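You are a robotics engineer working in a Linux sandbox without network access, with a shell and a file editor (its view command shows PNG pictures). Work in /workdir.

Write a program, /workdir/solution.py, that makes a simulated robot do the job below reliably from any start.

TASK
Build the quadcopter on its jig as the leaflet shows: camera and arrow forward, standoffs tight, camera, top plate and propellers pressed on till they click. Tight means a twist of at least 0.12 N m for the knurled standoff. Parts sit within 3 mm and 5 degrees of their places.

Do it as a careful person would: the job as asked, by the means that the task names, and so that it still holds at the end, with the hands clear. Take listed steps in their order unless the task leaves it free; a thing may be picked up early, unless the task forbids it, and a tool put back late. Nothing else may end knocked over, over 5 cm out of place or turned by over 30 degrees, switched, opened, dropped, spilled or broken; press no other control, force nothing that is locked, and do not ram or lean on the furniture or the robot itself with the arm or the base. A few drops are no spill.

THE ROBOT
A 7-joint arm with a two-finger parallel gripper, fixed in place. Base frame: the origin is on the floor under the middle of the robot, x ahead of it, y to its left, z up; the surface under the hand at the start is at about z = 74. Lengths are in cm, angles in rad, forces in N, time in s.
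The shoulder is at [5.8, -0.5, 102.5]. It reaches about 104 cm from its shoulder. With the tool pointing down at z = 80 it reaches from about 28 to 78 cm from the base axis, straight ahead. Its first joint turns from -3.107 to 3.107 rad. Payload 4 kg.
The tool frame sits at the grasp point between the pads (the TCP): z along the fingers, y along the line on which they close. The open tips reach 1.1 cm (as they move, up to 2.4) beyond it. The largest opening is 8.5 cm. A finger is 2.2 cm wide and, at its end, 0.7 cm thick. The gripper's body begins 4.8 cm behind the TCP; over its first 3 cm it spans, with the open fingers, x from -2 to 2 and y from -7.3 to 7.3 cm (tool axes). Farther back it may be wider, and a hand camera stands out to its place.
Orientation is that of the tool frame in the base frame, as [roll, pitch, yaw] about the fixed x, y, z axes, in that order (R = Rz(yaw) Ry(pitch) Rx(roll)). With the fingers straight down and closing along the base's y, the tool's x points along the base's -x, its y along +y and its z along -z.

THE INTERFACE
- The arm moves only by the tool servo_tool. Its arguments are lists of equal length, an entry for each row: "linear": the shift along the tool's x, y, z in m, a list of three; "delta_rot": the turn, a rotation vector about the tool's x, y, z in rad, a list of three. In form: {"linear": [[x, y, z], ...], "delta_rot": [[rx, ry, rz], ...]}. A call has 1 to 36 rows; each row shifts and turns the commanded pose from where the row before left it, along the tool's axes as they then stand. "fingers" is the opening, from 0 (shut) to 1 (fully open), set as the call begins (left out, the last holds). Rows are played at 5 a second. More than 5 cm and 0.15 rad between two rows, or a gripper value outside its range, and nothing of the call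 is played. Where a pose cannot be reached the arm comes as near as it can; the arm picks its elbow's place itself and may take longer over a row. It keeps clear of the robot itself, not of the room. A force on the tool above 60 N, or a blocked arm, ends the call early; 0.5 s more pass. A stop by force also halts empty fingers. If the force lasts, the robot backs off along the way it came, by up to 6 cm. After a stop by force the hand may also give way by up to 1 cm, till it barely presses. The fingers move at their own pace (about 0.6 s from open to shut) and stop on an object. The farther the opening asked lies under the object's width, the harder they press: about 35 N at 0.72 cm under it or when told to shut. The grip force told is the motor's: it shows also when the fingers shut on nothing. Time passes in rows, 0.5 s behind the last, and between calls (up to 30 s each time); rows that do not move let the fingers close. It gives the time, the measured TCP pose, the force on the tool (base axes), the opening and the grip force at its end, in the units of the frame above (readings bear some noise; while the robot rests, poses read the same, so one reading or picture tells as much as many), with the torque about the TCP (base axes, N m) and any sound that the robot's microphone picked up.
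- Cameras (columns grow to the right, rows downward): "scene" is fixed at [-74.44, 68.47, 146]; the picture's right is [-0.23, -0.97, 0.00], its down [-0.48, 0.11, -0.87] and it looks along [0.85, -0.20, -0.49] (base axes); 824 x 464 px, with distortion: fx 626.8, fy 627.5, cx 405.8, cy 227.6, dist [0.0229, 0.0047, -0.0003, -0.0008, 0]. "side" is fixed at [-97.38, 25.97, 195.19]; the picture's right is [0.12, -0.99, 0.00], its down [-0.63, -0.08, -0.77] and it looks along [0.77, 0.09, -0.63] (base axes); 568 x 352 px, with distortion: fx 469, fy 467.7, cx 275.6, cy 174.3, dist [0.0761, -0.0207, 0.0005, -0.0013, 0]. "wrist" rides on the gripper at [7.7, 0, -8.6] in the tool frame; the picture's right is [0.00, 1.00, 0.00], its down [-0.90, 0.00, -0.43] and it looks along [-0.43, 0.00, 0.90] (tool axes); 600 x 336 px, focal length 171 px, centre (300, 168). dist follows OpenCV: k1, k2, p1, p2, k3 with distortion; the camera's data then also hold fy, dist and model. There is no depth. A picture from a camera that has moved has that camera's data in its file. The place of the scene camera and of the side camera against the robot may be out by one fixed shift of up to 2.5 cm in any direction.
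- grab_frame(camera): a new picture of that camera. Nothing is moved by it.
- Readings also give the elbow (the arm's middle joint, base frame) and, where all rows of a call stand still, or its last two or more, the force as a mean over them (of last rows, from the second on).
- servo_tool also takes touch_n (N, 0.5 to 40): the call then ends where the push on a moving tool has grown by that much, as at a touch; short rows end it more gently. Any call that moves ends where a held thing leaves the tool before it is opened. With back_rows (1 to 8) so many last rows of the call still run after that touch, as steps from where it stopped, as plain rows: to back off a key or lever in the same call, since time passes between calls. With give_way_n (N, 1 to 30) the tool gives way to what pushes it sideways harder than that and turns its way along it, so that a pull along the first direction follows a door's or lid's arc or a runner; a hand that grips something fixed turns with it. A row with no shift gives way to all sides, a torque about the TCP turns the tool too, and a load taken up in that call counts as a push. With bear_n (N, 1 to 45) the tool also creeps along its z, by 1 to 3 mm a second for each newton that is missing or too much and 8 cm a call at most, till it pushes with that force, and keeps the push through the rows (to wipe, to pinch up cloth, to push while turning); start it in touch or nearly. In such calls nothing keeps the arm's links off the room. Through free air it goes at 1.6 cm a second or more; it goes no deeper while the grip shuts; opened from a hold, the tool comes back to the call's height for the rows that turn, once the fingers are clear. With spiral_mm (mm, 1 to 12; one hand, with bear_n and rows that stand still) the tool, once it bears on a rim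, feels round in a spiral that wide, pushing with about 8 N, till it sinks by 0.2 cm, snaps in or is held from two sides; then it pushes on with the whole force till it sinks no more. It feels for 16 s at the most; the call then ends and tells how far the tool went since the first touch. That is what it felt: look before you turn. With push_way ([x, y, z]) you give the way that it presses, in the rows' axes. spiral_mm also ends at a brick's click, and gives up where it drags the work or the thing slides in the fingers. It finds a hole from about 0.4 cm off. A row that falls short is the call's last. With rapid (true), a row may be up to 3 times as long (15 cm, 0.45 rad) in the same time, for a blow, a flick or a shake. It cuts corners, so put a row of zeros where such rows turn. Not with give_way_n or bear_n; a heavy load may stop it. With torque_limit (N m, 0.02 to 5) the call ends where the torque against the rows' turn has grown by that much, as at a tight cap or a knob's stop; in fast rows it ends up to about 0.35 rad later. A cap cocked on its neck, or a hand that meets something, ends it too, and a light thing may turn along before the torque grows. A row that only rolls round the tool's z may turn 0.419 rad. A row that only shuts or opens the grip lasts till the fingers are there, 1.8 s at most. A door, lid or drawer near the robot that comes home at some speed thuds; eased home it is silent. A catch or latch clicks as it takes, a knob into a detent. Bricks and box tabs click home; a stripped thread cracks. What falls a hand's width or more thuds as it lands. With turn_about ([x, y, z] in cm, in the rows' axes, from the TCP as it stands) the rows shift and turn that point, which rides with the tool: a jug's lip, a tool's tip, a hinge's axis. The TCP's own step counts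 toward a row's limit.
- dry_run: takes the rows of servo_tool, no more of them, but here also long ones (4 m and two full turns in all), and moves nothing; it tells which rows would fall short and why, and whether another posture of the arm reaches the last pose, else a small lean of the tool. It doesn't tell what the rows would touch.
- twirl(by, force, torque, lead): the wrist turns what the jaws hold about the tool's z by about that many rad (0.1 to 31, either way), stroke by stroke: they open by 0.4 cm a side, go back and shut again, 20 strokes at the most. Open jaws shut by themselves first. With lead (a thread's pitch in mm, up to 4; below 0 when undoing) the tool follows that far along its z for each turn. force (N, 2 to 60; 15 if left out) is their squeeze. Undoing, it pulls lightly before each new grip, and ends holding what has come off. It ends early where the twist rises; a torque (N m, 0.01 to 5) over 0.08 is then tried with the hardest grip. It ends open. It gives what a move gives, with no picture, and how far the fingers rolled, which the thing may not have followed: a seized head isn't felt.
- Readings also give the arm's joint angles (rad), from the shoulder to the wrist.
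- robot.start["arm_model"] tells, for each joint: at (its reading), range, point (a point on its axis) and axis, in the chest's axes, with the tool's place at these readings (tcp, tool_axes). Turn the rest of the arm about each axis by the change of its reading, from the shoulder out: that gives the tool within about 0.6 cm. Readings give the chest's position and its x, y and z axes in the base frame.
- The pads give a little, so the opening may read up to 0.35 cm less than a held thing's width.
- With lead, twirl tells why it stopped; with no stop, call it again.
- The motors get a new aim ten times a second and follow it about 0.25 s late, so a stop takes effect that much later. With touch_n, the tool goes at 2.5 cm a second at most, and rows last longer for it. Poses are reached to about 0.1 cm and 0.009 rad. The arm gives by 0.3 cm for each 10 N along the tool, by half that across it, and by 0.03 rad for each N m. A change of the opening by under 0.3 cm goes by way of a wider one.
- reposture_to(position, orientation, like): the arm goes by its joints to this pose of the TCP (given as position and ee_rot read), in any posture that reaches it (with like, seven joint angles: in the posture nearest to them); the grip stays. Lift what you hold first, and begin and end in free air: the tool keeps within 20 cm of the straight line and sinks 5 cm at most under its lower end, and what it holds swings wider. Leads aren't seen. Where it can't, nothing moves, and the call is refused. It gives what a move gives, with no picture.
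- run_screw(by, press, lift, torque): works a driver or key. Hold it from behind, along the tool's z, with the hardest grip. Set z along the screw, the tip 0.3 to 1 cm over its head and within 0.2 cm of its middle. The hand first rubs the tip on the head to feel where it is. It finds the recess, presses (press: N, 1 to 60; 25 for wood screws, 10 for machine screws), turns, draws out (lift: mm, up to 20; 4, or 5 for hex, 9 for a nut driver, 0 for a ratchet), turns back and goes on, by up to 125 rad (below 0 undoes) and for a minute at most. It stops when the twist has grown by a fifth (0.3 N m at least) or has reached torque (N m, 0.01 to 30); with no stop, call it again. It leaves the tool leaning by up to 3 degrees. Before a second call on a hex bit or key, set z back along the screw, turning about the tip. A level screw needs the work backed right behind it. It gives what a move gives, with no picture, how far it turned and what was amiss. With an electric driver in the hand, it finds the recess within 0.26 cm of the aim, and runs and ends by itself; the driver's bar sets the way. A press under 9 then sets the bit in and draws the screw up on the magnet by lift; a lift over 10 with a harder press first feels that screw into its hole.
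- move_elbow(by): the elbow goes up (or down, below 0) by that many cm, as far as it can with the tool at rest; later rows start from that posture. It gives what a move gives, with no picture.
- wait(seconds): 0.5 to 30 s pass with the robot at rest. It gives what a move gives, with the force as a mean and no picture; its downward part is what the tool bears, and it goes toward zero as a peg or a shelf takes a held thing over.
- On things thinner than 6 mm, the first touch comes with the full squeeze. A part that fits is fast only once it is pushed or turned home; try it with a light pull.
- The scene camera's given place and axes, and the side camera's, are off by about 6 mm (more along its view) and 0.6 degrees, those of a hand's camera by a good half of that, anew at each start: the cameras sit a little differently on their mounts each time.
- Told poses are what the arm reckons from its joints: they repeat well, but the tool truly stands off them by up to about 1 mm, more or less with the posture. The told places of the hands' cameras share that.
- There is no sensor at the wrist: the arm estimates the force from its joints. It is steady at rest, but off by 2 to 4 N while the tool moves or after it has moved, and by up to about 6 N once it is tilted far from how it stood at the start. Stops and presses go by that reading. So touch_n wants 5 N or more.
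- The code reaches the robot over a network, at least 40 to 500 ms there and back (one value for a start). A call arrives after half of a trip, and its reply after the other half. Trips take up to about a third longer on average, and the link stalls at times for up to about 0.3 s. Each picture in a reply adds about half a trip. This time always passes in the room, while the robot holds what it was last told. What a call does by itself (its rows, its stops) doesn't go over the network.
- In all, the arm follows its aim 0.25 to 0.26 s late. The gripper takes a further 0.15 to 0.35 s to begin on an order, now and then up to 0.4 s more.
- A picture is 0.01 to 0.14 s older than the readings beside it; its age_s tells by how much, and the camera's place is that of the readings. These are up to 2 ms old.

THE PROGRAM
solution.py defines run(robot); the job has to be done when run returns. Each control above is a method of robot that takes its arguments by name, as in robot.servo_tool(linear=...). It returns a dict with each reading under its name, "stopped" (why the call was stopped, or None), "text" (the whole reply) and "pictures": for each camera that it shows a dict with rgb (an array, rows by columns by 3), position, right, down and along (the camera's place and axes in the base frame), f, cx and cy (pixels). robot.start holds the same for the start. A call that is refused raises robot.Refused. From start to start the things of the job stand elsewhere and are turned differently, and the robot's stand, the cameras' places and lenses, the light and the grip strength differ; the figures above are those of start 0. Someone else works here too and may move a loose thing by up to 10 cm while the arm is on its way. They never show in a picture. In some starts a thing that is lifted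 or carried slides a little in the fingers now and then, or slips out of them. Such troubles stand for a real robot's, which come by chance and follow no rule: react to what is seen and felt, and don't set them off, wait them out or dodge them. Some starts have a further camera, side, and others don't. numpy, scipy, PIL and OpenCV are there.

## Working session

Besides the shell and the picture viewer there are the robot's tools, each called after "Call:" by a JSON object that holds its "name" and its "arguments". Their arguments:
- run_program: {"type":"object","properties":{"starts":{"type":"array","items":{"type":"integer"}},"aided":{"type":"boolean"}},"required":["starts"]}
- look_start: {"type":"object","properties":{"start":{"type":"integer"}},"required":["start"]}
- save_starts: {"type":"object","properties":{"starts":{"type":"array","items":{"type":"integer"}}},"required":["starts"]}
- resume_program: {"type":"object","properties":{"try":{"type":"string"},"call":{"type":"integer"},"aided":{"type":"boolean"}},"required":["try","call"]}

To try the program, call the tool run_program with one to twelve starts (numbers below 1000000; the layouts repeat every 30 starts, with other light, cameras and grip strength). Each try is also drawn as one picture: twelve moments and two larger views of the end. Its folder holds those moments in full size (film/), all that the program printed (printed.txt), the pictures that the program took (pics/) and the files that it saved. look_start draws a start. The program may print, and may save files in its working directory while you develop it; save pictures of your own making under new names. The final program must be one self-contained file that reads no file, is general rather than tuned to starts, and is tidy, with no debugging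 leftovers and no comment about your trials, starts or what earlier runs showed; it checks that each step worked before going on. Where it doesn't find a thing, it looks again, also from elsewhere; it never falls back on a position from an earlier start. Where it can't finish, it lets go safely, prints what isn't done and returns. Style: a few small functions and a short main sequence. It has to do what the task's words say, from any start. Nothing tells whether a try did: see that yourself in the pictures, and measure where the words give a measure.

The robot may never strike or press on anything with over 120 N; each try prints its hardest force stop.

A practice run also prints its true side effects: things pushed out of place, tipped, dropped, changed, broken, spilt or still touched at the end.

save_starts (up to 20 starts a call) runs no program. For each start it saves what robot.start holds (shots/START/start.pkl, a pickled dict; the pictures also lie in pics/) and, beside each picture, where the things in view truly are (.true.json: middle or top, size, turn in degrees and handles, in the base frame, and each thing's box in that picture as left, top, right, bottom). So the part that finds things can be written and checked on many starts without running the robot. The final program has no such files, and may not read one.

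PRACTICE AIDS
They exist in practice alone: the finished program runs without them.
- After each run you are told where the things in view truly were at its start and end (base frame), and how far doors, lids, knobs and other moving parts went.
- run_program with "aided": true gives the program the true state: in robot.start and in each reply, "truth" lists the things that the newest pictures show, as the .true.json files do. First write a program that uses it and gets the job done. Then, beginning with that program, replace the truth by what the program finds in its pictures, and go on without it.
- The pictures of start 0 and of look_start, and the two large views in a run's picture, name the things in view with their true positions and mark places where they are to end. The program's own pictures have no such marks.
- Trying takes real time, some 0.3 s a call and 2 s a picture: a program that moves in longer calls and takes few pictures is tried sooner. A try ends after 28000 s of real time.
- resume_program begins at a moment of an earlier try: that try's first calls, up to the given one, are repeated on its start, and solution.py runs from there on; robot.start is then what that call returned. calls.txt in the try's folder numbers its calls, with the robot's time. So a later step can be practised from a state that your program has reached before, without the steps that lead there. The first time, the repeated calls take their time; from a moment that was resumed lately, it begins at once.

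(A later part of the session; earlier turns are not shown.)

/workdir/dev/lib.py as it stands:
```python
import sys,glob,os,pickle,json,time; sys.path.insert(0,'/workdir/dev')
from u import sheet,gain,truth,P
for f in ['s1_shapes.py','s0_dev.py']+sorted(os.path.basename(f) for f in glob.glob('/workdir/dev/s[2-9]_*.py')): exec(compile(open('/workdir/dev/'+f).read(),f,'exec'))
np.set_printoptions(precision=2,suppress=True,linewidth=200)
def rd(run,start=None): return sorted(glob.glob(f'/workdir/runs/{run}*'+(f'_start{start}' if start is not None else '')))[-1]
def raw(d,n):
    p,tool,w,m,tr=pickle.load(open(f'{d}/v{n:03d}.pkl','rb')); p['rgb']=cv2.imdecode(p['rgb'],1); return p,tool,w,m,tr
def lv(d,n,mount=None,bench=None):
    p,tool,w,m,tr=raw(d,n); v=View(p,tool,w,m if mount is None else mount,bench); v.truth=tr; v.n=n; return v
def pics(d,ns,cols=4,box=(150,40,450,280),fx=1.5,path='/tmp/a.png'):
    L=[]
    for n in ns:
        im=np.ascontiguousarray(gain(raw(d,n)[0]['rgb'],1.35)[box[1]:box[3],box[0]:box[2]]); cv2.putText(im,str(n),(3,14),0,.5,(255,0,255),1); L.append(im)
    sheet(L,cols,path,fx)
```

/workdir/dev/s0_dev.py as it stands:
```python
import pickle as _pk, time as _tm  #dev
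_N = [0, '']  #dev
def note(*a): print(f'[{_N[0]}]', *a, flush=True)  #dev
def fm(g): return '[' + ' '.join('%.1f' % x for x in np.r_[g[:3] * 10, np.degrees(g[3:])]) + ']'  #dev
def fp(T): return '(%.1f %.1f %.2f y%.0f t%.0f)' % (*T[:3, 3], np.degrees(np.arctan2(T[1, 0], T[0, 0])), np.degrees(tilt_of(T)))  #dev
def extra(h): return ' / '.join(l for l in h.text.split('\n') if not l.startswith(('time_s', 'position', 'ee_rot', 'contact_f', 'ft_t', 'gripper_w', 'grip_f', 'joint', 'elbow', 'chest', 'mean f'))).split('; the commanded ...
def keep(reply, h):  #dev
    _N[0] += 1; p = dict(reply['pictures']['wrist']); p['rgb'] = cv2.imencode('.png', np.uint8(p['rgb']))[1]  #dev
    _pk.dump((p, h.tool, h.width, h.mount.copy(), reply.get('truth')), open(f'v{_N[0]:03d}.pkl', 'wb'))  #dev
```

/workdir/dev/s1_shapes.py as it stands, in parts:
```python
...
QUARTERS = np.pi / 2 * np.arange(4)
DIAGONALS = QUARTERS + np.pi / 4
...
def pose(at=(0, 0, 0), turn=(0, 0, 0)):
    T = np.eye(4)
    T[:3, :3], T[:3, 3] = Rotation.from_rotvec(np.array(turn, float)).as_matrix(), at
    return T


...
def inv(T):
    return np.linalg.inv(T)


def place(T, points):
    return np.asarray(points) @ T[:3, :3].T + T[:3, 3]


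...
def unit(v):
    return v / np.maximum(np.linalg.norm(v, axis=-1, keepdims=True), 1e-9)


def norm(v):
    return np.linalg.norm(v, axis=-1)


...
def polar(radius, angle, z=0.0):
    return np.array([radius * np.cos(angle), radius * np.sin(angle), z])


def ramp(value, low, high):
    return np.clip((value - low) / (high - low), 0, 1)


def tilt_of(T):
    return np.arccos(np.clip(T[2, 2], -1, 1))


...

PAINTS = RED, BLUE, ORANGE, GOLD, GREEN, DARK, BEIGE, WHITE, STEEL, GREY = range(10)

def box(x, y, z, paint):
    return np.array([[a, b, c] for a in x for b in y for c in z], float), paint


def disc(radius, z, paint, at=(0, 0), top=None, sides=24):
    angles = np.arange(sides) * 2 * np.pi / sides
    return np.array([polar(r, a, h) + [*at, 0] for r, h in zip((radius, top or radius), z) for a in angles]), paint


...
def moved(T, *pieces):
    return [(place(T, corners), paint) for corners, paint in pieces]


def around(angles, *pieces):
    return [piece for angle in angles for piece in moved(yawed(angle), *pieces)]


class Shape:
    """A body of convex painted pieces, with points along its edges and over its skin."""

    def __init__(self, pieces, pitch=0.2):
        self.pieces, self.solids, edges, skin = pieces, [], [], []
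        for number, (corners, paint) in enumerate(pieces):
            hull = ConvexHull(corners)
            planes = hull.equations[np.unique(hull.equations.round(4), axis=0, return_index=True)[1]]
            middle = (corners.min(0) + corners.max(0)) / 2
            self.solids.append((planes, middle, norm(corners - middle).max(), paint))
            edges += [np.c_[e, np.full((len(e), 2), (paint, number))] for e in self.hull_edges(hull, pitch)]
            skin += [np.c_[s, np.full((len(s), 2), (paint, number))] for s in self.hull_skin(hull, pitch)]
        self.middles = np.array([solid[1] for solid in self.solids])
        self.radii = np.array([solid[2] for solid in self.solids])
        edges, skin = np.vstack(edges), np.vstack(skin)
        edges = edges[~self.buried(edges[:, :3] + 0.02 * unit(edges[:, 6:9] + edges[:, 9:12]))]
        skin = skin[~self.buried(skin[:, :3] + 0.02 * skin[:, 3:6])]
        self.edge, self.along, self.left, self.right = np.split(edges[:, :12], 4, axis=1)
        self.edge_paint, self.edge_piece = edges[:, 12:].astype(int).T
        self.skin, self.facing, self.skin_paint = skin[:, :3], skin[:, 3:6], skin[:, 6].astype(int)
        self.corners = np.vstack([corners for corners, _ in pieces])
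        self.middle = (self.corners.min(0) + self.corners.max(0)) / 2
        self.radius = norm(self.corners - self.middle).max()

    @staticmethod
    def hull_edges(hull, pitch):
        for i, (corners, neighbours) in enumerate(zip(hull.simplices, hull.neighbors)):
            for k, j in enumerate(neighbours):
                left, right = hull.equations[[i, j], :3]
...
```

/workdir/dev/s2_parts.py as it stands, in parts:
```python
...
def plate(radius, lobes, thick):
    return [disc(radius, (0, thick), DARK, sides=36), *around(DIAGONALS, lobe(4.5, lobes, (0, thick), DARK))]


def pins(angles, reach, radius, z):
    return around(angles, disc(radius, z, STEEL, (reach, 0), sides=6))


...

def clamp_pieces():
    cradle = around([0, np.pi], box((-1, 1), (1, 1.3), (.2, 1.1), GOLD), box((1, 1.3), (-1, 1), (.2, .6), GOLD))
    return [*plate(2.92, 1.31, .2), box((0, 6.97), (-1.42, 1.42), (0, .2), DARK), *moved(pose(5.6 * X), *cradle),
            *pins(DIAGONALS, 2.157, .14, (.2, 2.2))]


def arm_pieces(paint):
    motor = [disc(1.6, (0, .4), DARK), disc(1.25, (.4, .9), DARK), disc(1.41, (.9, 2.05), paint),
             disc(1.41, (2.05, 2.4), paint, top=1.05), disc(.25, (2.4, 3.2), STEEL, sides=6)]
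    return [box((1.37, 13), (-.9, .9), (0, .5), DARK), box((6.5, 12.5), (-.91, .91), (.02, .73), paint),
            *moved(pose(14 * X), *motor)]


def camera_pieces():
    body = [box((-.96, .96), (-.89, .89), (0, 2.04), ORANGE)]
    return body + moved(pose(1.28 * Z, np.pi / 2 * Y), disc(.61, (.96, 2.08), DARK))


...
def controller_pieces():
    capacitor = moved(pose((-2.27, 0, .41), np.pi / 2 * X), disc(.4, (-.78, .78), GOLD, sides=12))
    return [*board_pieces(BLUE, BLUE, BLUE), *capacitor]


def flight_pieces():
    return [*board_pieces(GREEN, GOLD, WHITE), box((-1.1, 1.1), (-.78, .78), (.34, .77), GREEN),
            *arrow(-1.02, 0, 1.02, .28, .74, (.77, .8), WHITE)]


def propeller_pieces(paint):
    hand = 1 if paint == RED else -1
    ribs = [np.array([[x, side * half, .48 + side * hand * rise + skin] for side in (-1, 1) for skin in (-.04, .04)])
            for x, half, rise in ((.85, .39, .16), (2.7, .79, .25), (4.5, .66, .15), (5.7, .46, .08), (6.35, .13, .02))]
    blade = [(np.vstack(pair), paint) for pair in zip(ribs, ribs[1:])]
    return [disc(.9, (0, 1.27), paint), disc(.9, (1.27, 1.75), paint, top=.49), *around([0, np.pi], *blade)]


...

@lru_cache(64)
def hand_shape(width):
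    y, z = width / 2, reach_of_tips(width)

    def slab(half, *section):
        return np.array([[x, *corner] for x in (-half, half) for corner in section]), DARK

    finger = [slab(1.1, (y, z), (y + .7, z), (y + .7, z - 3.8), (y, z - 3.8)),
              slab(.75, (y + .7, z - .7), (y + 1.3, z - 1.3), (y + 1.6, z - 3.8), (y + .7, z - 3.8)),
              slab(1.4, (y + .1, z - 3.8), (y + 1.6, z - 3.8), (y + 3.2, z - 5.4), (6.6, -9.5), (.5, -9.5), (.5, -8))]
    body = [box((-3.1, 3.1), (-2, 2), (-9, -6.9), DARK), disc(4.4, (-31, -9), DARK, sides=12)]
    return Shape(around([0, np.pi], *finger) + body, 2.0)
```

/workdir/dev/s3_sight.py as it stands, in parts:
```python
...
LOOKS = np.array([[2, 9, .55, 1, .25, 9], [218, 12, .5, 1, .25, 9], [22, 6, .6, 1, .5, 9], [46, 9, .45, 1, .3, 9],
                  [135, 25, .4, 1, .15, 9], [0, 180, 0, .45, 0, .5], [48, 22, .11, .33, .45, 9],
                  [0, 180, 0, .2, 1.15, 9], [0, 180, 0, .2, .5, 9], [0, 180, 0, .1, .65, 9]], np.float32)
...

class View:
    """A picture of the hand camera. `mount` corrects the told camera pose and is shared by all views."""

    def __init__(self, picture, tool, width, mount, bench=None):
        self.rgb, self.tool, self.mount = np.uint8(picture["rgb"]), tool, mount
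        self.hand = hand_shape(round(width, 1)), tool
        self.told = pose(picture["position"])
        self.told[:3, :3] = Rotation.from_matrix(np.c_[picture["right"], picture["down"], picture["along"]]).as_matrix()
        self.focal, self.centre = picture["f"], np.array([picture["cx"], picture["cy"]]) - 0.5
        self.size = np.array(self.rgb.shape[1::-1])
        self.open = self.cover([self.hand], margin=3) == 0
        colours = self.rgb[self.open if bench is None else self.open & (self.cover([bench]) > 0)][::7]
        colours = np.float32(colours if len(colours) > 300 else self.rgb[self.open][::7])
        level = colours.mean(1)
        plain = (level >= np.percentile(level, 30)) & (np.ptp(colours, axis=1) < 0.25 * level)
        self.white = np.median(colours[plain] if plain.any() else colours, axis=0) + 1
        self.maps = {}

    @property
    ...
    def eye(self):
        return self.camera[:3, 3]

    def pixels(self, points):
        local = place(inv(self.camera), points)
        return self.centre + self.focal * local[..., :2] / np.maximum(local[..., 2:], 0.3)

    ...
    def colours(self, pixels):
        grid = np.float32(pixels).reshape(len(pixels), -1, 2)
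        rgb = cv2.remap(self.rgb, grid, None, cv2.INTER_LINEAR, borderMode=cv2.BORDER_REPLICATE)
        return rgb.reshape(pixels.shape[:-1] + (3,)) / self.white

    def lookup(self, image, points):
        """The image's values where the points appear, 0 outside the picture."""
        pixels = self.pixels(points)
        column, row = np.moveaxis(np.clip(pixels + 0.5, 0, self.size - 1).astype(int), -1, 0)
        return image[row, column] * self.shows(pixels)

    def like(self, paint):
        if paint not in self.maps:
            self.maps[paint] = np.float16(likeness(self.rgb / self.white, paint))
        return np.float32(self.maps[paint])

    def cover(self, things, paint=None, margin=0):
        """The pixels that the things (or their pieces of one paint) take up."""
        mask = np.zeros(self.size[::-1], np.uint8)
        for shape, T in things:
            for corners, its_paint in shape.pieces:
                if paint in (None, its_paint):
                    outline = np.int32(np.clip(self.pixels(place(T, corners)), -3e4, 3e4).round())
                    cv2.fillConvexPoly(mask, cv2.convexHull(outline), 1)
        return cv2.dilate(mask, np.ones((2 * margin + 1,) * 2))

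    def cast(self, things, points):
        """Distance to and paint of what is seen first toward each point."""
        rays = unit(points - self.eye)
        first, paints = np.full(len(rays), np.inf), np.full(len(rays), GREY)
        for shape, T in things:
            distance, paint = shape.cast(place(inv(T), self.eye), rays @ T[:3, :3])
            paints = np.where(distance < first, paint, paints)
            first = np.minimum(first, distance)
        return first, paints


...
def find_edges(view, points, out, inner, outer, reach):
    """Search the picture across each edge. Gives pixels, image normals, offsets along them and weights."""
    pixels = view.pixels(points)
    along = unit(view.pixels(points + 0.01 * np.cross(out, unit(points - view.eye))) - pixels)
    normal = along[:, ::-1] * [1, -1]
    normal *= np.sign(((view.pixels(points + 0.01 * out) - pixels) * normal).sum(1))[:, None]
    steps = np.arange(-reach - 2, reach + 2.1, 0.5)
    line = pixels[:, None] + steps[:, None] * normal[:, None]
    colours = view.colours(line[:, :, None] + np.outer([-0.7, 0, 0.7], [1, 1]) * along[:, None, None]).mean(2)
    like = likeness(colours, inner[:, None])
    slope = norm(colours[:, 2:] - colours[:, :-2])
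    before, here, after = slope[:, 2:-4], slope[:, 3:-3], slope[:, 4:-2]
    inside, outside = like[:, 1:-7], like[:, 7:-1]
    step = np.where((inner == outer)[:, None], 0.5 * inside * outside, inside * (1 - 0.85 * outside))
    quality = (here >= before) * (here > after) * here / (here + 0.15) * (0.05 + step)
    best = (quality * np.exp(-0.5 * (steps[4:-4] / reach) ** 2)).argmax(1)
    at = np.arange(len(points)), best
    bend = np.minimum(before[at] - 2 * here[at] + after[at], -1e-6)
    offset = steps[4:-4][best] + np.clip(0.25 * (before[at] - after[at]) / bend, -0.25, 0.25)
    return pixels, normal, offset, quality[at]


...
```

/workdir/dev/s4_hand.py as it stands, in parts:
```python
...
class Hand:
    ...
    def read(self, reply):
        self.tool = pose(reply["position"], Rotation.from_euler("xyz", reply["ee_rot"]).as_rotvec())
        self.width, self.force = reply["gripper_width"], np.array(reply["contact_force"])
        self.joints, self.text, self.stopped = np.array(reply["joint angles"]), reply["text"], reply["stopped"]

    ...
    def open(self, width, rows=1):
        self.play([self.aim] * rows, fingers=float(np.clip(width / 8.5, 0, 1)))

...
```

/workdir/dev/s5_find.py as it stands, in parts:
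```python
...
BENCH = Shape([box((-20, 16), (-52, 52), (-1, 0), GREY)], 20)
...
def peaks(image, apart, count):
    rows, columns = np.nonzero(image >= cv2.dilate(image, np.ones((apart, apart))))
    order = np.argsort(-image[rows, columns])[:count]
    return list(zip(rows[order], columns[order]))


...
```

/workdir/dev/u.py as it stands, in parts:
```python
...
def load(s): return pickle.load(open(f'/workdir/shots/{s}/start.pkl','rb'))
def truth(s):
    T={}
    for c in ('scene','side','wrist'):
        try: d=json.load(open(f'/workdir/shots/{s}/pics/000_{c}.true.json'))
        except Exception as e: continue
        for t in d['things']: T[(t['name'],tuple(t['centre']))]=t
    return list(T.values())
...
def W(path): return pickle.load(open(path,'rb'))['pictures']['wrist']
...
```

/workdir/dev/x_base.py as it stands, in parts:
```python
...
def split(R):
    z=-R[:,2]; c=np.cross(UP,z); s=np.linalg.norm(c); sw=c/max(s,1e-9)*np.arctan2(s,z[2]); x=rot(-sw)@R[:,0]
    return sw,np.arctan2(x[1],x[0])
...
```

View /tmp/a.png

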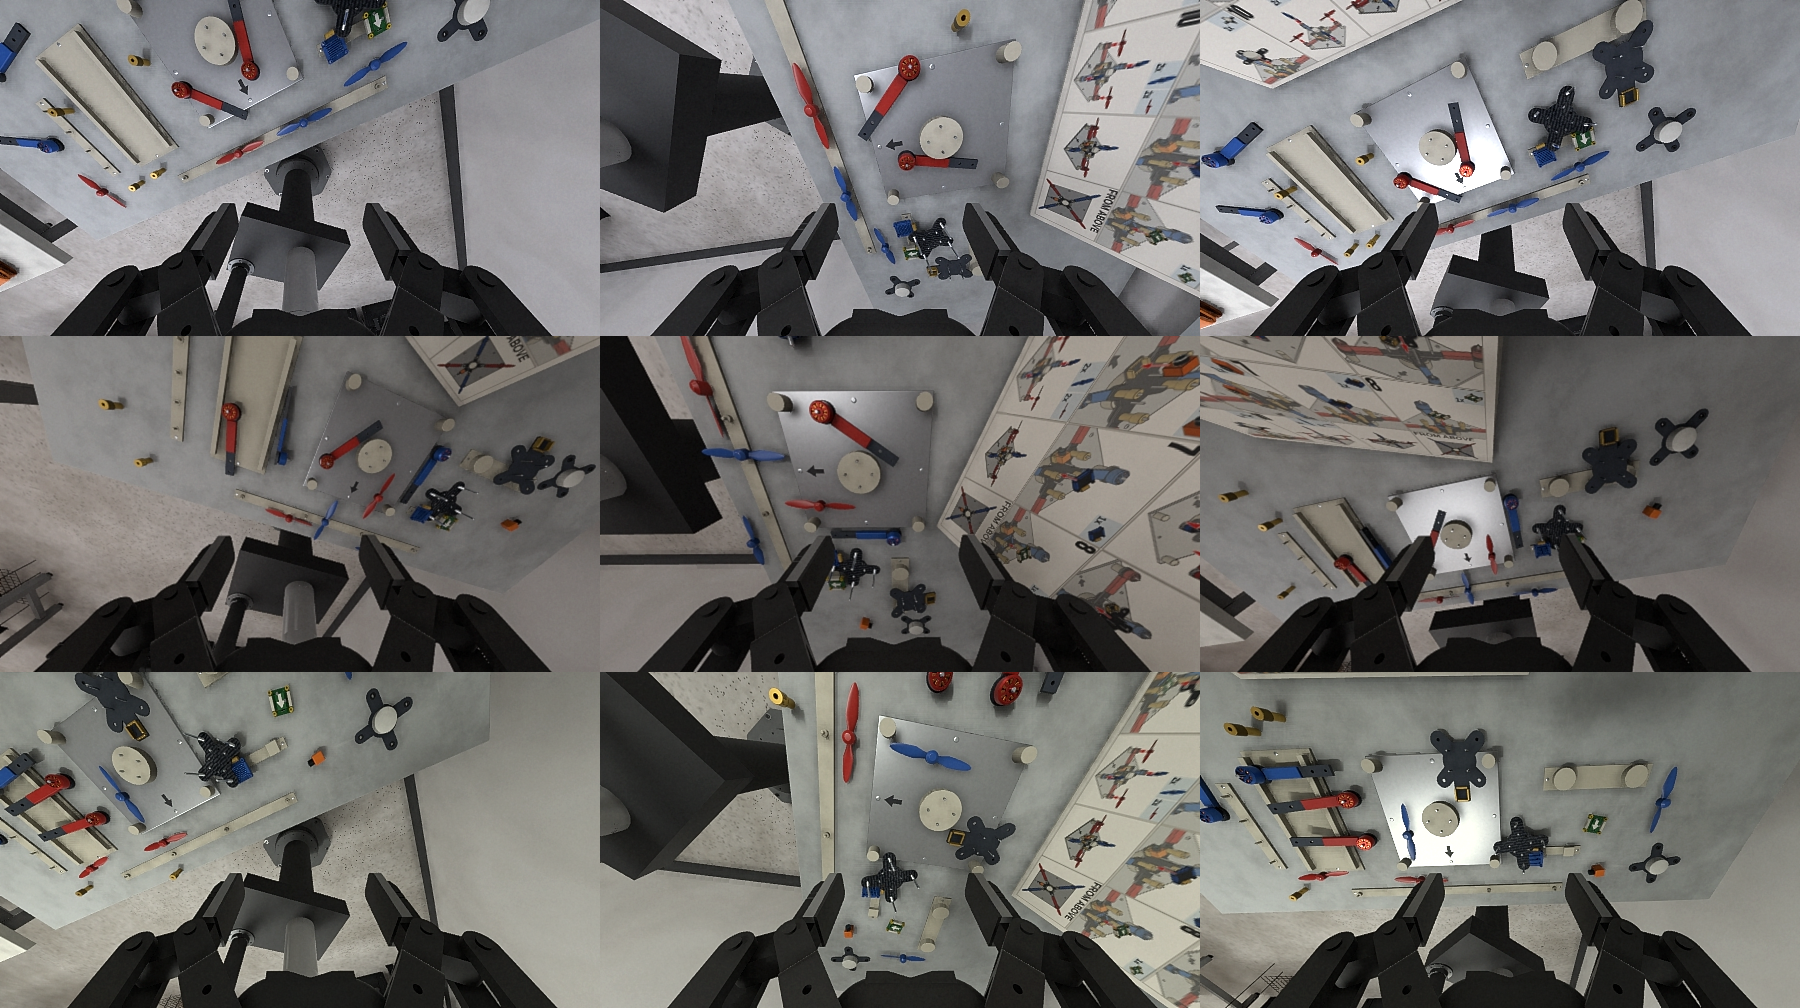

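```bash
cd /workdir/dev; python3 - <<'E'
import re
s=open('s1_shapes.py').read()
s=s.replace("PAINTS = RED, BLUE, ORANGE, GOLD, GREEN, DARK, BEIGE, WHITE, STEEL, GREY = range(10)","PAINTS = RED, BLUE, GREEN, ORANGE, DARK, GOLD, BEIGE, WHITE, STEEL, GREY, PAPER = range(11)\nVIVID = PAINTS[:BEIGE]")
s=s.replace("""        self.radius = norm(self.corners - self.middle).max()
""","""        self.radius = norm(self.corners - self.middle).max()
        self.cloud = thinned(np.vstack([self.edge, self.skin]), 0.3)
        painted = np.flatnonzero(self.skin_paint != STEEL)
        self.sample = np.random.default_rng(0).permutation(painted)[:160]
        self.sample_area = pitch ** 2 * len(painted) / max(len(self.sample), 1)
""")
s=s.replace('''class Shape:''','''def thinned(points, cell):
    return points[np.unique((points / cell).round(), axis=0, return_index=True)[1]]


class Shape:''')
open('s1_shapes.py','w').write(s)

s=open('s2_parts.py').read()
s=s.replace('''def clamp_pieces():''','''def rack_pieces():
    """The racks that are screwed to the bench round the jig."""
    tray = [box((-13, 12), (-32.4, -20.6), (0, .4), BEIGE),
            *(box((-12, 11), (y - .5, y + .5), (.4, 1.5), BEIGE) for y in (-31.7, -21.7))]
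    strip = [box((-8, 10.9), (-40.7, -38.4), (0, .4), BEIGE),
             *(disc(.2, (.4, 1.5), BEIGE, (x, -39.5), sides=6) for x in (-5.75, -.95, 3.85, 8.65))]
    pucks = [box((-8.45, -4.55), (19.7, 38.7), (0, .4), BEIGE), *(disc(1.9, (.4, 1.8), BEIGE, (-6.5, y)) for y in (23, 35.4))]
    blocks = [box((7.6, 9.5), (15.7, 28.7), (0, .4), BEIGE),
              *(box((7.5, 9.6), (y - 1.05, y + 1.05), (.4, 1.2), BEIGE) for y in (18.55, 25.95))]
    rail = [box((17.75, 20.05), (-26.1, 26.1), (0, .4), BEIGE),
            *(disc(r, (.4, h), BEIGE, (18.9, y), sides=8) for y in (-24, -8, 8, 24) for r, h in ((.55, 1.1), (.2, 1.8)))]
    return [box((-11.5, 11.5), (-11.5, 11.5), (0, .6), GREY), *tray, *strip, *pucks, *blocks, *rail]


def leaflet_pieces():
    """The lower part of the sheet, which leans back, and the bare bench round its foot."""
    sheet = moved(pose(turn=-np.pi / 6 * Y), box((-.1, 0), (-21, 21), (0, 14), PAPER))
    return [*sheet, box((0, 4), (-25, 25), (-.1, 0), GREY), *(box((-3, 0), y, (-.1, 0), GREY) for y in ((21, 25), (-25, -21)))]


def leaflet_room():
    return [(np.array([[x, y, z] for x, z in ((.8, 0), (-14.8, 28), (-18, 28), (-18, 0)) for y in (-22, 22)]), PAPER)]


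def bottom_pieces():
    return plate(2.9, 1.3, .27) + pins(DIAGONALS, 4.5, .2, (.27, 4.9))


def top_pieces():
    return [*plate(2.61, 1.11, .2), disc(2, (.2, 1.48), WHITE, sides=36)]


def standoff_pieces():
    return [disc(.59, (0, 1.82), GOLD), disc(.8, (1.82, 3.18), GOLD)]


def clamp_pieces():''')
s=s.replace('''@lru_cache(64)
def hand_shape(width):''','''@lru_cache(200)
def hand_shape(width, cameras=True):''')
s=s.replace('''    return Shape(around([0, np.pi], *finger) + body, 2.0)''','''    housings = [box((3, 10), (-1.8, 1.8), (-13, -7.6), DARK), box((3, 8), (-4.8, 4.8), (-18, -14), DARK)]
    return Shape(around([0, np.pi], *finger) + body + housings * cameras, 2.0)''')
open('s2_parts.py','w').write(s)

s=open('s3_sight.py').read()
a=s.index('LOOKS ='); b=s.index('class View')
s=s[:a]+'''LOOKS = np.array([[2, 9, .55, 1, .25, 9], [218, 12, .5, 1, .25, 9], [135, 25, .4, 1, .15, 9], [22, 6, .6, 1, .5, 9],
                  [0, 180, 0, .45, 0, .5], [46, 9, .45, 1, .3, 9], [48, 22, .11, .33, .45, 9], [0, 180, 0, .2, 1.15, 9],
                  [0, 180, 0, .2, .5, 9], [0, 180, 0, .1, .65, 9], [35, 30, .06, .25, .7, 9]], np.float32)
BINS = 72, 30, 30


def to_hsv(colours):
    return cv2.cvtColor(np.float32(colours).reshape(1, -1, 3), cv2.COLOR_RGB2HSV).reshape(colours.shape)


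def likeness(hsv, paint):
    """How much the colours look like the paint, from 0 to 1."""
    hue, sat, bright = np.moveaxis(hsv, -1, 0)
    middle, spread, sat_low, sat_high, low, high = np.moveaxis(LOOKS[paint], -1, 0)
    return (ramp(abs((hue - middle + 180) % 360 - 180), spread + 9, spread)
            * ramp(sat, 0.55 * sat_low - 0.01, sat_low) * ramp(sat, sat_high + 0.15, sat_high)
            * ramp(bright, 0.6 * low - 0.01, low) * ramp(bright, 1.45 * high, high))


def colour_codes(colours):
    """Number each colour by its bin. Code 0 is kept for pixels that tell nothing."""
    hue, sat, bright = np.moveaxis(to_hsv(colours), -1, 0)
    bins = [np.int32(share * n) for share, n in zip((hue / 360, sat, np.sqrt(bright / 2)), BINS)]
    return np.uint16(1 + np.ravel_multi_index(bins, BINS, mode="clip"))


def colour_tables():
    """For each paint and colour code: the likeness, and how much it speaks for or against the paint being there."""
    hue, sat, root = (np.indices(BINS).reshape(3, -1) + 0.5) / np.array(BINS)[:, None]
    like = np.array([likeness(np.c_[360 * hue, sat, 2 * root ** 2], paint) for paint in PAINTS])
    plain = 1 - like[VIVID].max(0)
    gain = like - (1 - like) * (0.25 + 0.75 * plain)
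    gain[DARK] *= 0.6
    gain[WHITE] = plain * (0.7 + 0.4 * like[WHITE]) - 0.5
    gain[PAPER] = plain * (2 * like[PAPER] - 1)
    gain[GREY] = -2 * gain[PAPER]
    return (np.float32(np.pad(table, ((0, 0), (1, 0)))) for table in (like, gain))


LIKE, GAIN = colour_tables()


'''+s[b:]
s=s.replace("hand_shape(round(width, 1)), tool","hand_shape(round(width, 1), False), tool")
s=s.replace("        self.maps = {}\n","        self.codes = colour_codes(self.rgb / self.white) * self.open\n")
a=s.index('    def like(self'); b=s.index('    def cover(')
s=s[:a]+s[b:]
s=s.replace("like = likeness(colours, inner[:, None])","like = likeness(to_hsv(colours), inner[:, None])")
s=s.replace('''    def cover(self, things, paint=None, margin=0):
        """The pixels that the things (or their pieces of one paint) take up."""
        mask = np.zeros(self.size[::-1], np.uint8)
        for shape, T in things:
            for corners, its_paint in shape.pieces:
                if paint in (None, its_paint):
                    outline = np.int32(np.clip(self.pixels(place(T, corners)), -3e4, 3e4).round())
                    cv2.fillConvexPoly(mask, cv2.convexHull(outline), 1)
''','''    def cover(self, things, margin=0):
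        """The pixels that the things take up."""
        mask = np.zeros(self.size[::-1], np.uint8)
        for shape, T in things:
            for corners, _ in shape.pieces:
                rim = np.int32(np.clip(self.pixels(place(T, corners)), -3e4, 3e4).round())
                cv2.fillConvexPoly(mask, cv2.convexHull(rim), 1)
''')
s=s.replace('''    def cast(self, things, points):''','''    def disregard(self, things, margin=1):
        self.codes[self.cover(things, margin) > 0] = 0

    def cast(self, things, points):''')
open('s3_sight.py','w').write(s)
E
cat >> s2_parts.py <<'E'


class Kind:
    """A kind of part.
    handles: (x, y, direction of closing, width, lowest and highest level of the pads, cost) of each way to hold it.
    turns: the turns about z that leave it as it is. rests: the ways it can lie, other than upright.
    entry: its height over the seat when it first meets the airframe. press: the force that clicks it home."""

    def __init__(self, name, pieces, paint, handles, entry, turns=(0,), rests=(), press=0, pitch=0.2):
        self.name, self.shape, self.paint, self.handles = name, Shape(pieces, pitch), paint, handles
        self.entry, self.turns, self.press = entry, turns, press
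        self.rests = np.array([np.eye(4), *(pose(turn=turn) for turn in rests)])


def round_handle(x, width, low, high, cost=0):
    return [(x, 0, angle, width, low, high, cost) for angle in np.arange(12) * np.pi / 12]


def pin_handles(reach, width, low, high, cost=0):
    return [(*polar(reach, angle)[:2], angle + np.pi / 2, width, low, high, cost) for angle in QUARTERS]


def middle_handles(angles, width, low, high, cost=0):
    return [(0, 0, angle, width, low, high, cost) for angle in angles]


def arm(colour, paint):
    sleeve = [(x, 0, np.pi / 2, 1.82, .05, .73, cost) for x, cost in ((7.8, 0), (9.2, .05), (10.6, .1))]
    root = [(x, 0, np.pi / 2, 1.8, .05, .5, .8) for x in (3, 5)]
    return Kind(f"{colour} arm", arm_pieces(paint), paint, sleeve + root + round_handle(14, 2.82, .85, 2.05, .5), 4.6,
                rests=SIDEWAYS)


def propeller(colour, paint):
    return Kind(f"{colour} propeller", propeller_pieces(paint), paint, round_handle(0, 1.8, .1, 1.27), .95,
                turns=QUARTERS[::2], rests=SIDEWAYS, press=25, pitch=.15)


SIDEWAYS, ENDWAYS, OVER = [np.pi / 2 * X, -np.pi / 2 * X], [np.pi / 2 * Y, -np.pi / 2 * Y], [np.pi * X]
BOARD_HANDLES = middle_handles([np.pi / 2], 3.7, .1, .77)
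BOTTOM = Kind("bottom plate", bottom_pieces(), DARK, pin_handles(3.18, 6.76, 2, 4.9), .6, turns=QUARTERS)
CLAMP = Kind("clamp plate", clamp_pieces(), DARK, pin_handles(1.4, 3.33, .7, 2.2) + middle_handles(DIAGONALS[:2], 4.6, .7, 2.2, .4)
             + [(5.6, 0, np.pi / 2, 2.6, .3, 1.1, .6)], 4.1)
STANDOFF = Kind("standoff", standoff_pieces(), GOLD, round_handle(0, 1.6, 1.9, 3.18), 3.9,
                turns=np.arange(12) * np.pi / 6, rests=SIDEWAYS + OVER, pitch=.12)
CAMERA = Kind("camera", camera_pieces(), ORANGE, middle_handles([np.pi / 2], 1.78, .7, 2.04), .9,
              rests=SIDEWAYS + ENDWAYS + OVER, press=25, pitch=.12)
CONTROLLER = Kind("speed controller", controller_pieces(), BLUE, BOARD_HANDLES, 2.4, pitch=.15)
FLIGHT = Kind("flight controller", flight_pieces(), GREEN, BOARD_HANDLES + middle_handles([0], 3.74, .1, .75, .6), 1.6, pitch=.15)
TOP = Kind("top plate", top_pieces(), DARK, round_handle(0, 4, .35, 1.48), .75, turns=QUARTERS, press=25)
ARMS = arm("blue", BLUE), arm("red", RED)
PROPELLERS = propeller("blue", BLUE), propeller("red", RED)

# The leaflet's steps: each part and its seat on the jig.
STEPS = [(BOTTOM, pose(2.5 * Z)),
         *((ARMS[k % 2], pose(2.78 * Z, angle * Z)) for k, angle in enumerate(DIAGONALS)),
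         (CLAMP, pose(3.28 * Z)),
         *((STANDOFF, pose(polar(4.5, angle, 3.48))) for angle in DIAGONALS),
         (CAMERA, pose((5.6, 0, 3.48))), (CONTROLLER, pose(3.48 * Z)), (FLIGHT, pose(4.28 * Z)), (TOP, pose(6.68 * Z)),
         *((PROPELLERS[k % 2], pose(polar(14, angle, 5.2), angle * Z)) for k, angle in enumerate(DIAGONALS))]
E
cat > s6_search.py <<'E'


# ---------------------------------------------------------------- finding the parts

CHANCE = np.random.default_rng(0)
RACKS, LEAFLET, LEAFLET_ROOM = Shape(rack_pieces(), 0.4), Shape(leaflet_pieces(), 1.0), Shape(leaflet_room(), 1.5)


class Thing:
    """A part, where it is believed to be. trust is the share of it that the pictures bear out."""

    def __init__(self, kind, T, trust=1.0):
        self.kind, self.shape, self.T, self.trust = kind, kind.shape, T, trust

    @property
    def middle(self):
        return place(self.T, self.shape.middle)

    @property
    def cloud(self):
        return place(self.T, self.shape.cloud)


def bodies(things):
    return [(thing.shape, thing.T) for thing in things]


def evidence(shape, poses, views):
    """For each pose, the area whose colours bear the shape out, and the area that could."""
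    points, facing, paints = (a[shape.sample] for a in (shape.skin, shape.facing, shape.skin_paint))
    points = np.float32(np.c_[points, np.ones(len(points))].T)
    total, most = 0, 0
    for view in views:
        local = np.float32(inv(view.camera) @ poses)[:, :3]
        x, y, z = (local @ points).transpose(1, 0, 2)
        scale = np.float32(view.focal) / np.maximum(z, 1)
        column, row = (np.int32(a * scale + np.float32(c + 0.5)) for a, c in zip((x, y), view.centre))
        inside = (column > 0) & (column < view.size[0]) & (row > 0) & (row < view.size[1])
        codes = view.codes.ravel()[(row * view.size[0] + column) * inside] * inside
        sight = np.einsum("nij,ni->nj", local[:, :, :3], unit(local @ np.r_[shape.middle, 1]))
        area = np.maximum(-sight @ facing.T, 0) * shape.sample_area / len(views)
        total, most = total + (area * GAIN[paints, codes]).sum(1), most + (area * (codes > 0)).sum(1)
    return total, most


def jittered(poses, pivot, spread):
    """Random neighbours of the poses. spread is along and about the base's axes."""
    steps = CHANCE.normal(size=(len(poses), 6)) * spread * CHANCE.uniform(0.2, 1, (len(poses), 1))
    result = poses.copy()
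    result[:, :3, :3] = Rotation.from_rotvec(steps[:, 3:]).as_matrix() @ poses[:, :3, :3]
    result[:, :3, 3] += steps[:, :3] + (poses - result)[:, :3, :3] @ pivot
    return result


def search(shape, poses, views, spread, floor=-np.inf, rounds=8):
    """Breed the best of the poses. Gives the winner, its evidence and the share of the shape that this is."""
    for k in range(rounds + 1):
        poses[:, 2, 3] = np.maximum(poses[:, 2, 3], floor - (poses[:, 2, :3] @ shape.corners.T).min(1))
        total, most = evidence(shape, poses, views)
        order = np.argsort(-total)
        best = poses[order[:max(50 - 7 * k, 8)]]
        poses = np.vstack([best, jittered(np.resize(best, (250, 4, 4)), shape.middle, np.array(spread) * 0.8 ** k)])
    return best[0], total[order[0]], total[order[0]] / (most[order[0]] + 0.3)


def turned_at_random(count, yaw, tilt=0.0):
    turns = Rotation.from_rotvec(CHANCE.normal(size=(count, 3)) * [tilt, tilt, 0])
    poses = np.tile(np.eye(4), (count, 1, 1))
    poses[:, :3, :3] = (turns * Rotation.from_rotvec(CHANCE.uniform(-yaw, yaw, (count, 1)) * Z)).as_matrix()
    return poses


def guesses(kind, seed, count=1200):
    """Poses that put some point of the kind's main paint at the seed."""
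    rests = CHANCE.integers(len(kind.rests), size=count) * (CHANCE.random(count) < 0.5)
    poses = turned_at_random(count, np.pi, 0.15) @ kind.rests[rests]
    points = CHANCE.choice(kind.shape.skin[kind.shape.skin_paint == kind.paint], count)
    poses[:, :3, 3] = seed - np.einsum("nij,nj->ni", poses[:, :3, :3], points)
    return poses


def find_leaflet(jig, views):
    poses = turned_at_random(3000, 0.6)
    poses[:, :2, 3] = CHANCE.uniform((-32, -30), (-12, 30), (len(poses), 2))
    return search(LEAFLET, jig @ poses, views, (2, 3, 0, 0, 0, .1), rounds=12)[0]


def sharpness(view, points):
    """How much a view's word counts at these points."""
    ray = points - view.eye
    return (view.lookup(view.codes, points) > 0) * (20 * ray[..., 2] / (ray ** 2).sum(-1)) ** 4


def votes(views, points):
    """For each vivid paint, the share of the views that show it at these points."""
    total, weight = 0, 0.01
    for view in views:
        counts = sharpness(view, points)
        total, weight = total + counts * LIKE[:len(VIVID), view.lookup(view.codes, points)], weight + counts
    return total / weight


def seeds(views, jig, low, high, cell=0.5):
    """Points between two corners of the jig's frame at which the views agree on a paint."""
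    grid = place(jig, np.stack(np.meshgrid(np.arange(low[0], high[0], cell), np.arange(low[1], high[1], cell),
                                           np.arange(0.5, high[2], 1.1)), -1))
    for paint, shares in zip(VIVID, votes(views, grid)):
        shares = cv2.GaussianBlur(np.float32(shares), (0, 0), 0.7).reshape(grid.shape[:3])
        best = shares.max(2) + CHANCE.uniform(0, 0.01, shares.shape[:2])
        for row, column in peaks(best, 7, 60):
            if best[row, column] > 0.35:
                yield paint, grid[row, column, shares[row, column].argmax()]


def detect(kinds, views, jig, low, high):
    """The loose parts of these kinds. What one part explains is not counted for the next."""
    found = []
    for paint, seed in seeds(views, jig, low, high):
        near = sorted(views, key=lambda view: -sharpness(view, seed))[:5]
        if votes(near, seed)[paint] * sum(sharpness(view, seed) > 0 for view in near) < 0.3 * len(near):
            continue
        rivals = [(*search(kind.shape, guesses(kind, seed), near, (.7, .7, .4, .2, .2, .25), jig[2, 3]), kind)
                  for kind in kinds if kind.paint == paint]
        for T, area, share, kind in sorted(rivals, key=lambda rival: -rival[1])[:1]:
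            note('  ?', kind.name, fp(inv(jig) @ T), [(r[3].name, round(r[1], 1), round(r[2], 2)) for r in rivals]) if VERBOSE else 0  #dev
            if share > 0.3 and area > 1:
                found.append(Thing(kind, T, share))
                for view in views:
                    view.disregard([(kind.shape, T)])
    return found
E
echo "VERBOSE = 0  #dev" >> s0_dev.py
cat >> lib.py <<'E'
NAMES={'antenna top plate':TOP,'blue motor arm':ARMS[0],'red motor arm':ARMS[1],'blue propeller':PROPELLERS[0],'red propeller':PROPELLERS[1],'blue speed controller board':CONTROLLER,'clamp plate':CLAMP,'green flight controller board':FLIGHT,'knurled standoff':STANDOFF,'orange nose camera':CAMERA,'studded bottom plate':BOTTOM}
KINDS=list(NAMES.values())
def draw(v,bs,fx=2,g=1.25,col=(0,255,0)):
    im=cv2.resize(gain(v.rgb,g),None,fx=fx,fy=fx,interpolation=cv2.INTER_CUBIC)
    for sh,T in bs:
        idx=outline(sh,T,v,[])[0]
        for p in v.pixels(place(T,sh.edge[idx])): im[int((p[1]+.5)*fx),int((p[0]+.5)*fx)]=col
    return im
def mosaic(V,J,things,c=.2,extra=()):
    x,y=np.meshgrid(np.arange(-32,28,c),np.arange(-62,62,c),indexing='ij'); G=place(J,np.dstack([x,y,0*x+.7]))
    acc=np.zeros(x.shape+(3,)); W=np.zeros(x.shape)
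    for v in V:
        w=v.lookup(v.open,G)/(norm(G-v.eye)/(v.eye[2]-74))**24; acc+=v.colours(v.pixels(G))*w[...,None]; W+=w
    im=np.uint8(np.clip(acc/(W[...,None]+1e-30)*170,0,255)); px=lambda p:np.int32(((place(inv(J),p)[...,:2]+[32,62])/c)[...,::-1])
    for sh,T in [(t.shape,t.T) for t in things]+list(extra):
        for cs,_ in sh.pieces: cv2.polylines(im,[cv2.convexHull(px(place(T,cs)))],True,(0,255,0),1)
    for t in things: cv2.putText(im,'%s%.0f'%(t.kind.name.split()[-1][:1]+t.kind.name[:2],t.trust*100),tuple(map(int,px(t.middle)+[8,-8])),0,.4,(255,0,255),1)
    return im
E
cat > t.py <<'E'
from lib import *
import warnings; warnings.simplefilter('ignore')
L=[]; OUT={}
for s in map(int,sys.argv[1:]):
    d=rd('010',s); J,m=pickle.load(open(d+'/jig.pkl','rb')); t0=time.time(); V=[lv(d,n,m,(BENCH,J)) for n in range(2,23)]; t1=time.time()
    lf=find_leaflet(J,V); t2=time.time()
    for v in V: v.disregard([(LEAFLET_ROOM,lf)])
    F=detect(KINDS,V,J,(-30,-62),(26,62,4)); t3=time.time()
    print(s,'leaflet',fp(inv(J)@lf),len(F),'times %.1f %.1f %.1f'%(t1-t0,t2-t1,t3-t2))
    used=set()
    for t in truth(s):
        k=NAMES[t['name']]; c=np.array(t['centre']); f=min([f for f in F if f.kind is k] or [None],key=lambda f:0 if f is None else norm(f.middle-c)); used.add(f)
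        e=99 if f is None else norm((f.middle-c)[:2])
        if e>.7 or abs(np.degrees(tilt_of(f.T))-t.get('tilt',0))>12: print('   ',k.name,place(inv(J),c),'tilt',t.get('tilt'),'err %.1f'%e,f and fp(inv(J)@f.T),f and round(f.trust,2))
    print('    extra',[(f.kind.name,round(float(f.trust),2)) for f in F if f not in used])
    L.append(mosaic(V,J,F,extra=[(LEAFLET_ROOM,lf)])); OUT[s]=(J,lf,[(f.kind.name,f.T,f.trust) for f in F])
sheet(L,3,'/tmp/a.png'); pickle.dump(OUT,open('/tmp/det.pkl','wb'))
E
python3 t.py 0 1 2 3 4 5 6 7 8 9 14 19
```

```text
0 leaflet (-18.1 3.7 -0.00 y0 t0) 24 times 0.2 0.3 6.9
    flight controller [ 9.04 29.15  1.  ] tilt 18 err 99.0 None None
    camera [13.99  4.82  1.11] tilt 0 err 0.1 (13.2 4.1 1.16 y110 t93) 0.68
    extra [('red propeller', 0.76), ('blue propeller', 0.73), ('clamp plate', 0.56), ('bottom plate', 0.3), ('bottom plate', 0.4), ('bottom plate', 0.46), ('clamp plate', 0.32), ('bottom plate', 0.4), ('bottom plate', 0.5)]
1 leaflet (-19.4 9.7 0.00 y-2 t0) 25 times 0.2 0.3 7.4
    blue arm [-1.11 -4.58  2.23] tilt 0 err 0.9 (-9.3 -0.2 -0.01 y-27 t5) 0.35
    flight controller [ 7.96 27.    1.93] tilt 20 err 99.0 None None
    camera [13.73 18.22  1.13] tilt 0 err 0.2 (12.6 18.2 1.07 y74 t93) 0.64
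    extra [('red propeller', 0.69), ('blue propeller', 0.76), ('bottom plate', 0.46), ('clamp plate', 0.47), ('clamp plate', 0.48), ('clamp plate', 0.51), ('clamp plate', 0.48), ('bottom plate', 0.35), ('bottom plate', 0.38), ('bottom plate', 0.52)]
2 leaflet (-15.2 1.2 -0.00 y-9 t0) 19 times 0.2 0.3 7.7
    bottom plate [-7.58 41.35  2.78] tilt 4 err 2.1 (-6.4 40.5 2.62 y-172 t21) 0.38
    red arm [ -7.5  -35.59   2.7 ] tilt 7 err 1.0 (-8.7 -26.8 1.70 y-78 t102) 0.4
    blue arm [3.49 3.17 2.19] tilt 0 err 0.4 (6.1 -4.9 0.53 y107 t13) 0.48
    flight controller [ 8.35 25.88  1.58] tilt 0 err 99.0 None None
    camera [ 2.41 21.77  1.08] tilt 0 err 0.9 (1.7 21.0 1.01 y153 t91) 0.58
    blue propeller [16.85 10.47  1.28] tilt 9 err 0.2 (17.3 10.7 0.49 y146 t22) 0.73
    extra [('red propeller', 0.4), ('blue propeller', 0.71), ('bottom plate', 0.3), ('clamp plate', 0.38)]
3 leaflet (-17.5 -0.5 0.00 y-8 t0) 25 times 0.2 0.3 8.0
    speed controller [ 9.13 18.27  1.59] tilt 0 err 0.1 (9.5 18.2 1.13 y4 t15) 0.77
    flight controller [ 8.98 25.91  1.59] tilt 0 err 99.0 None None
    camera [-12.3   40.97   1.09] tilt 0 err 99.0 None None
    blue propeller [18.89  7.95  1.89] tilt 0 err 0.4 (19.1 8.3 0.87 y-91 t23) 0.79
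    extra [('red propeller', 0.79), ('blue propeller', 0.76), ('clamp plate', 0.39), ('clamp plate', 0.4), ('bottom plate', 0.33), ('clamp plate', 0.43), ('clamp plate', 0.33), ('clamp plate', 0.33), ('bottom plate', 0.34), ('bottom plate', 0.43), ('clamp plate', 0.3)]
4 leaflet (-15.1 5.3 -0.00 y-1 t0) 24 times 0.2 0.3 7.0
    bottom plate [12.31 17.47  3.69] tilt 18 err 0.9 (11.4 16.7 1.59 y90 t18) 0.31
    speed controller [ 8.11 18.07  2.09] tilt 18 err 99.0 None None
    camera [14.7  34.67  1.1 ] tilt 0 err 0.0 (15.9 34.8 1.28 y-113 t101) 0.59
    extra [('red propeller', 0.8), ('blue propeller', 0.82), ('blue arm', 0.31), ('bottom plate', 0.5), ('clamp plate', 0.5), ('clamp plate', 0.56), ('clamp plate', 0.54), ('clamp plate', 0.55), ('bottom plate', 0.55)]
5 leaflet (-20.2 -6.2 -0.00 y6 t0) 23 times 0.2 0.3 7.5
    bottom plate [-10.    29.48   3.37] tilt 11 err 1.5 (-8.9 29.9 1.67 y-149 t18) 0.5
    red arm [  6.25 -25.53   3.09] tilt 0 err 0.5 (5.6 -33.9 1.80 y84 t25) 0.64
    speed controller [ 7.54 18.87  1.58] tilt 0 err 0.1 (8.0 18.9 0.99 y-4 t17) 0.84
    flight controller [ 7.75 29.27  0.78] tilt 13 err 99.0 None None
    camera [13.4   3.95  1.08] tilt 0 err 0.1 (14.1 3.0 1.20 y-171 t96) 0.71
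    extra [('red propeller', 0.84), ('blue propeller', 0.68), ('bottom plate', 0.38), ('clamp plate', 0.37), ('clamp plate', 0.3), ('bottom plate', 0.31), ('clamp plate', 0.31), ('bottom plate', 0.33)]
6 leaflet (-16.8 6.9 -0.00 y-7 t0) 24 times 0.2 0.4 9.0
    bottom plate [-1.85 44.94  2.42] tilt 0 err 0.8 (-1.9 44.4 0.87 y-11 t11) 0.46
    clamp plate [17.1  44.35  2.23] tilt 14 err 99.0 None None
    speed controller [ 9.22 18.41  1.63] tilt 0 err 0.2 (9.5 18.4 0.93 y-1 t15) 0.85
    camera [18.   27.45  1.14] tilt 0 err 0.2 (17.7 28.4 1.06 y-9 t87) 0.62
    top plate [15.69 48.6   0.93] tilt 0 err 99.0 None None
    blue propeller [21.24 15.43  0.84] tilt 0 err 0.4 (21.0 15.4 0.45 y-97 t16) 0.66
    extra [('red propeller', 0.85), ('blue propeller', 0.82), ('bottom plate', 0.53), ('bottom plate', 0.4), ('bottom plate', 0.35), ('bottom plate', 0.35), ('bottom plate', 0.41), ('bottom plate', 0.44), ('bottom plate', 0.5), ('standoff', 0.42)]
7 leaflet (-21.0 2.9 -0.00 y1 t0) 26 times 0.2 0.3 8.4
    bottom plate [ 5.61 15.04  3.73] tilt 15 err 0.8 (6.2 15.0 1.94 y150 t21) 0.53
    blue arm [ -9.32 -24.2    3.11] tilt 0 err 1.1 (-10.3 -15.5 1.10 y-82 t118) 0.42
    speed controller [ 9.15 18.29  1.84] tilt 9 err 99.0 None None
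    camera [13.82 32.57  1.14] tilt 0 err 1.3 (12.6 33.1 1.18 y100 t95) 0.54
    blue propeller [ 3.13 -7.52  1.43] tilt 0 err 0.2 (3.0 -7.6 0.67 y-5 t13) 0.71
    extra [('red propeller', 0.8), ('blue arm', 0.35), ('blue propeller', 0.84), ('bottom plate', 0.48), ('bottom plate', 0.41), ('bottom plate', 0.45), ('bottom plate', 0.31), ('clamp plate', 0.4), ('clamp plate', 0.53), ('bottom plate', 0.34), ('clamp plate', 0.31)]
8 leaflet (-18.2 5.3 0.00 y-1 t0) 24 times 0.2 0.3 6.7
    red arm [ 7.64 -3.53  2.24] tilt 0 err 0.4 (1.2 -8.9 1.44 y40 t14) 0.5
    blue arm [  7.65 -22.04   3.24] tilt 9 err 0.7 (5.4 -13.5 2.59 y-80 t125) 0.35
    flight controller [ 8.12 25.97  1.66] tilt 0 err 99.0 None None
    camera [-17.58  32.65   1.16] tilt 0 err 0.3 (-17.2 32.4 0.32 y138 t13) 0.61
    top plate [10.82 39.57  0.96] tilt 0 err 99.0 None None
    extra [('red propeller', 0.73), ('blue propeller', 0.68), ('bottom plate', 0.4), ('clamp plate', 0.57), ('bottom plate', 0.38), ('bottom plate', 0.43), ('clamp plate', 0.38), ('bottom plate', 0.54), ('clamp plate', 0.31), ('clamp plate', 0.37)]
9 leaflet (-18.6 -1.7 0.00 y-2 t0) 27 times 0.2 0.3 8.6
    blue arm [-7.32  0.98  2.15] tilt 0 err 0.7 (-9.9 9.8 0.61 y-74 t14) 0.53
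    blue arm [ -9.65 -27.37   3.04] tilt 0 err 0.1 (-8.6 -35.8 1.16 y100 t17) 0.55
    flight controller [ 8.43 26.09  1.57] tilt 0 err 99.0 None None
    camera [15.85 40.31  1.07] tilt 0 err 0.2 (15.2 41.5 1.11 y3 t94) 0.64
    extra [('red propeller', 0.82), ('blue propeller', 0.71), ('clamp plate', 0.52), ('bottom plate', 0.4), ('bottom plate', 0.55), ('bottom plate', 0.57), ('clamp plate', 0.55), ('clamp plate', 0.32), ('bottom plate', 0.34), ('clamp plate', 0.32), ('bottom plate', 0.39), ('clamp plate', 0.33)]
14 leaflet (-19.5 -8.3 -0.00 y-15 t0) 26 times 0.2 0.4 7.2
    bottom plate [ 3.5  22.33  2.71] tilt 3 err 99.0 None None
    flight controller [ 8.1  25.82  1.61] tilt 0 err 99.0 None None
    camera [ 2.72 42.33  1.11] tilt 0 err 0.2 (3.1 41.4 0.88 y165 t78) 0.66
    red propeller [ 20.46 -11.89   1.11] tilt 25 err 0.3 (20.5 -11.7 0.27 y-89 t10) 0.57
    extra [('red propeller', 0.73), ('blue propeller', 0.63), ('clamp plate', 0.55), ('clamp plate', 0.42), ('clamp plate', 0.58), ('clamp plate', 0.56), ('clamp plate', 0.32), ('clamp plate', 0.35), ('clamp plate', 0.48), ('clamp plate', 0.52), ('clamp plate', 0.57), ('clamp plate', 0.41)]
19 leaflet (-19.4 -11.1 -0.00 y3 t0) 25 times 0.2 0.3 7.2
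    bottom plate [ 3.37 20.75  2.69] tilt 3 err 29.7 (26.8 1.3 4.66 y-65 t46) 0.53
    red arm [  9.42 -28.35   2.1 ] tilt 0 err 0.3 (0.8 -27.7 0.32 y-4 t13) 0.56
    blue arm [ -4.57 -26.04   3.1 ] tilt 0 err 0.2 (-5.8 -17.6 1.88 y-83 t15) 0.5
    flight controller [ 8.77 25.05  1.59] tilt 0 err 99.0 None None
    camera [-11.53  18.17   1.1 ] tilt 0 err 0.1 (-12.5 18.7 1.17 y33 t92) 0.69
    blue propeller [18.86  8.04  1.89] tilt 0 err 0.1 (19.2 8.1 0.65 y-87 t27) 0.67
    extra [('red propeller', 0.68), ('blue propeller', 0.52), ('clamp plate', 0.54), ('clamp plate', 0.33), ('clamp plate', 0.57), ('bottom plate', 0.33), ('clamp plate', 0.5), ('clamp plate', 0.46), ('clamp plate', 0.43), ('clamp plate', 0.34)]
```

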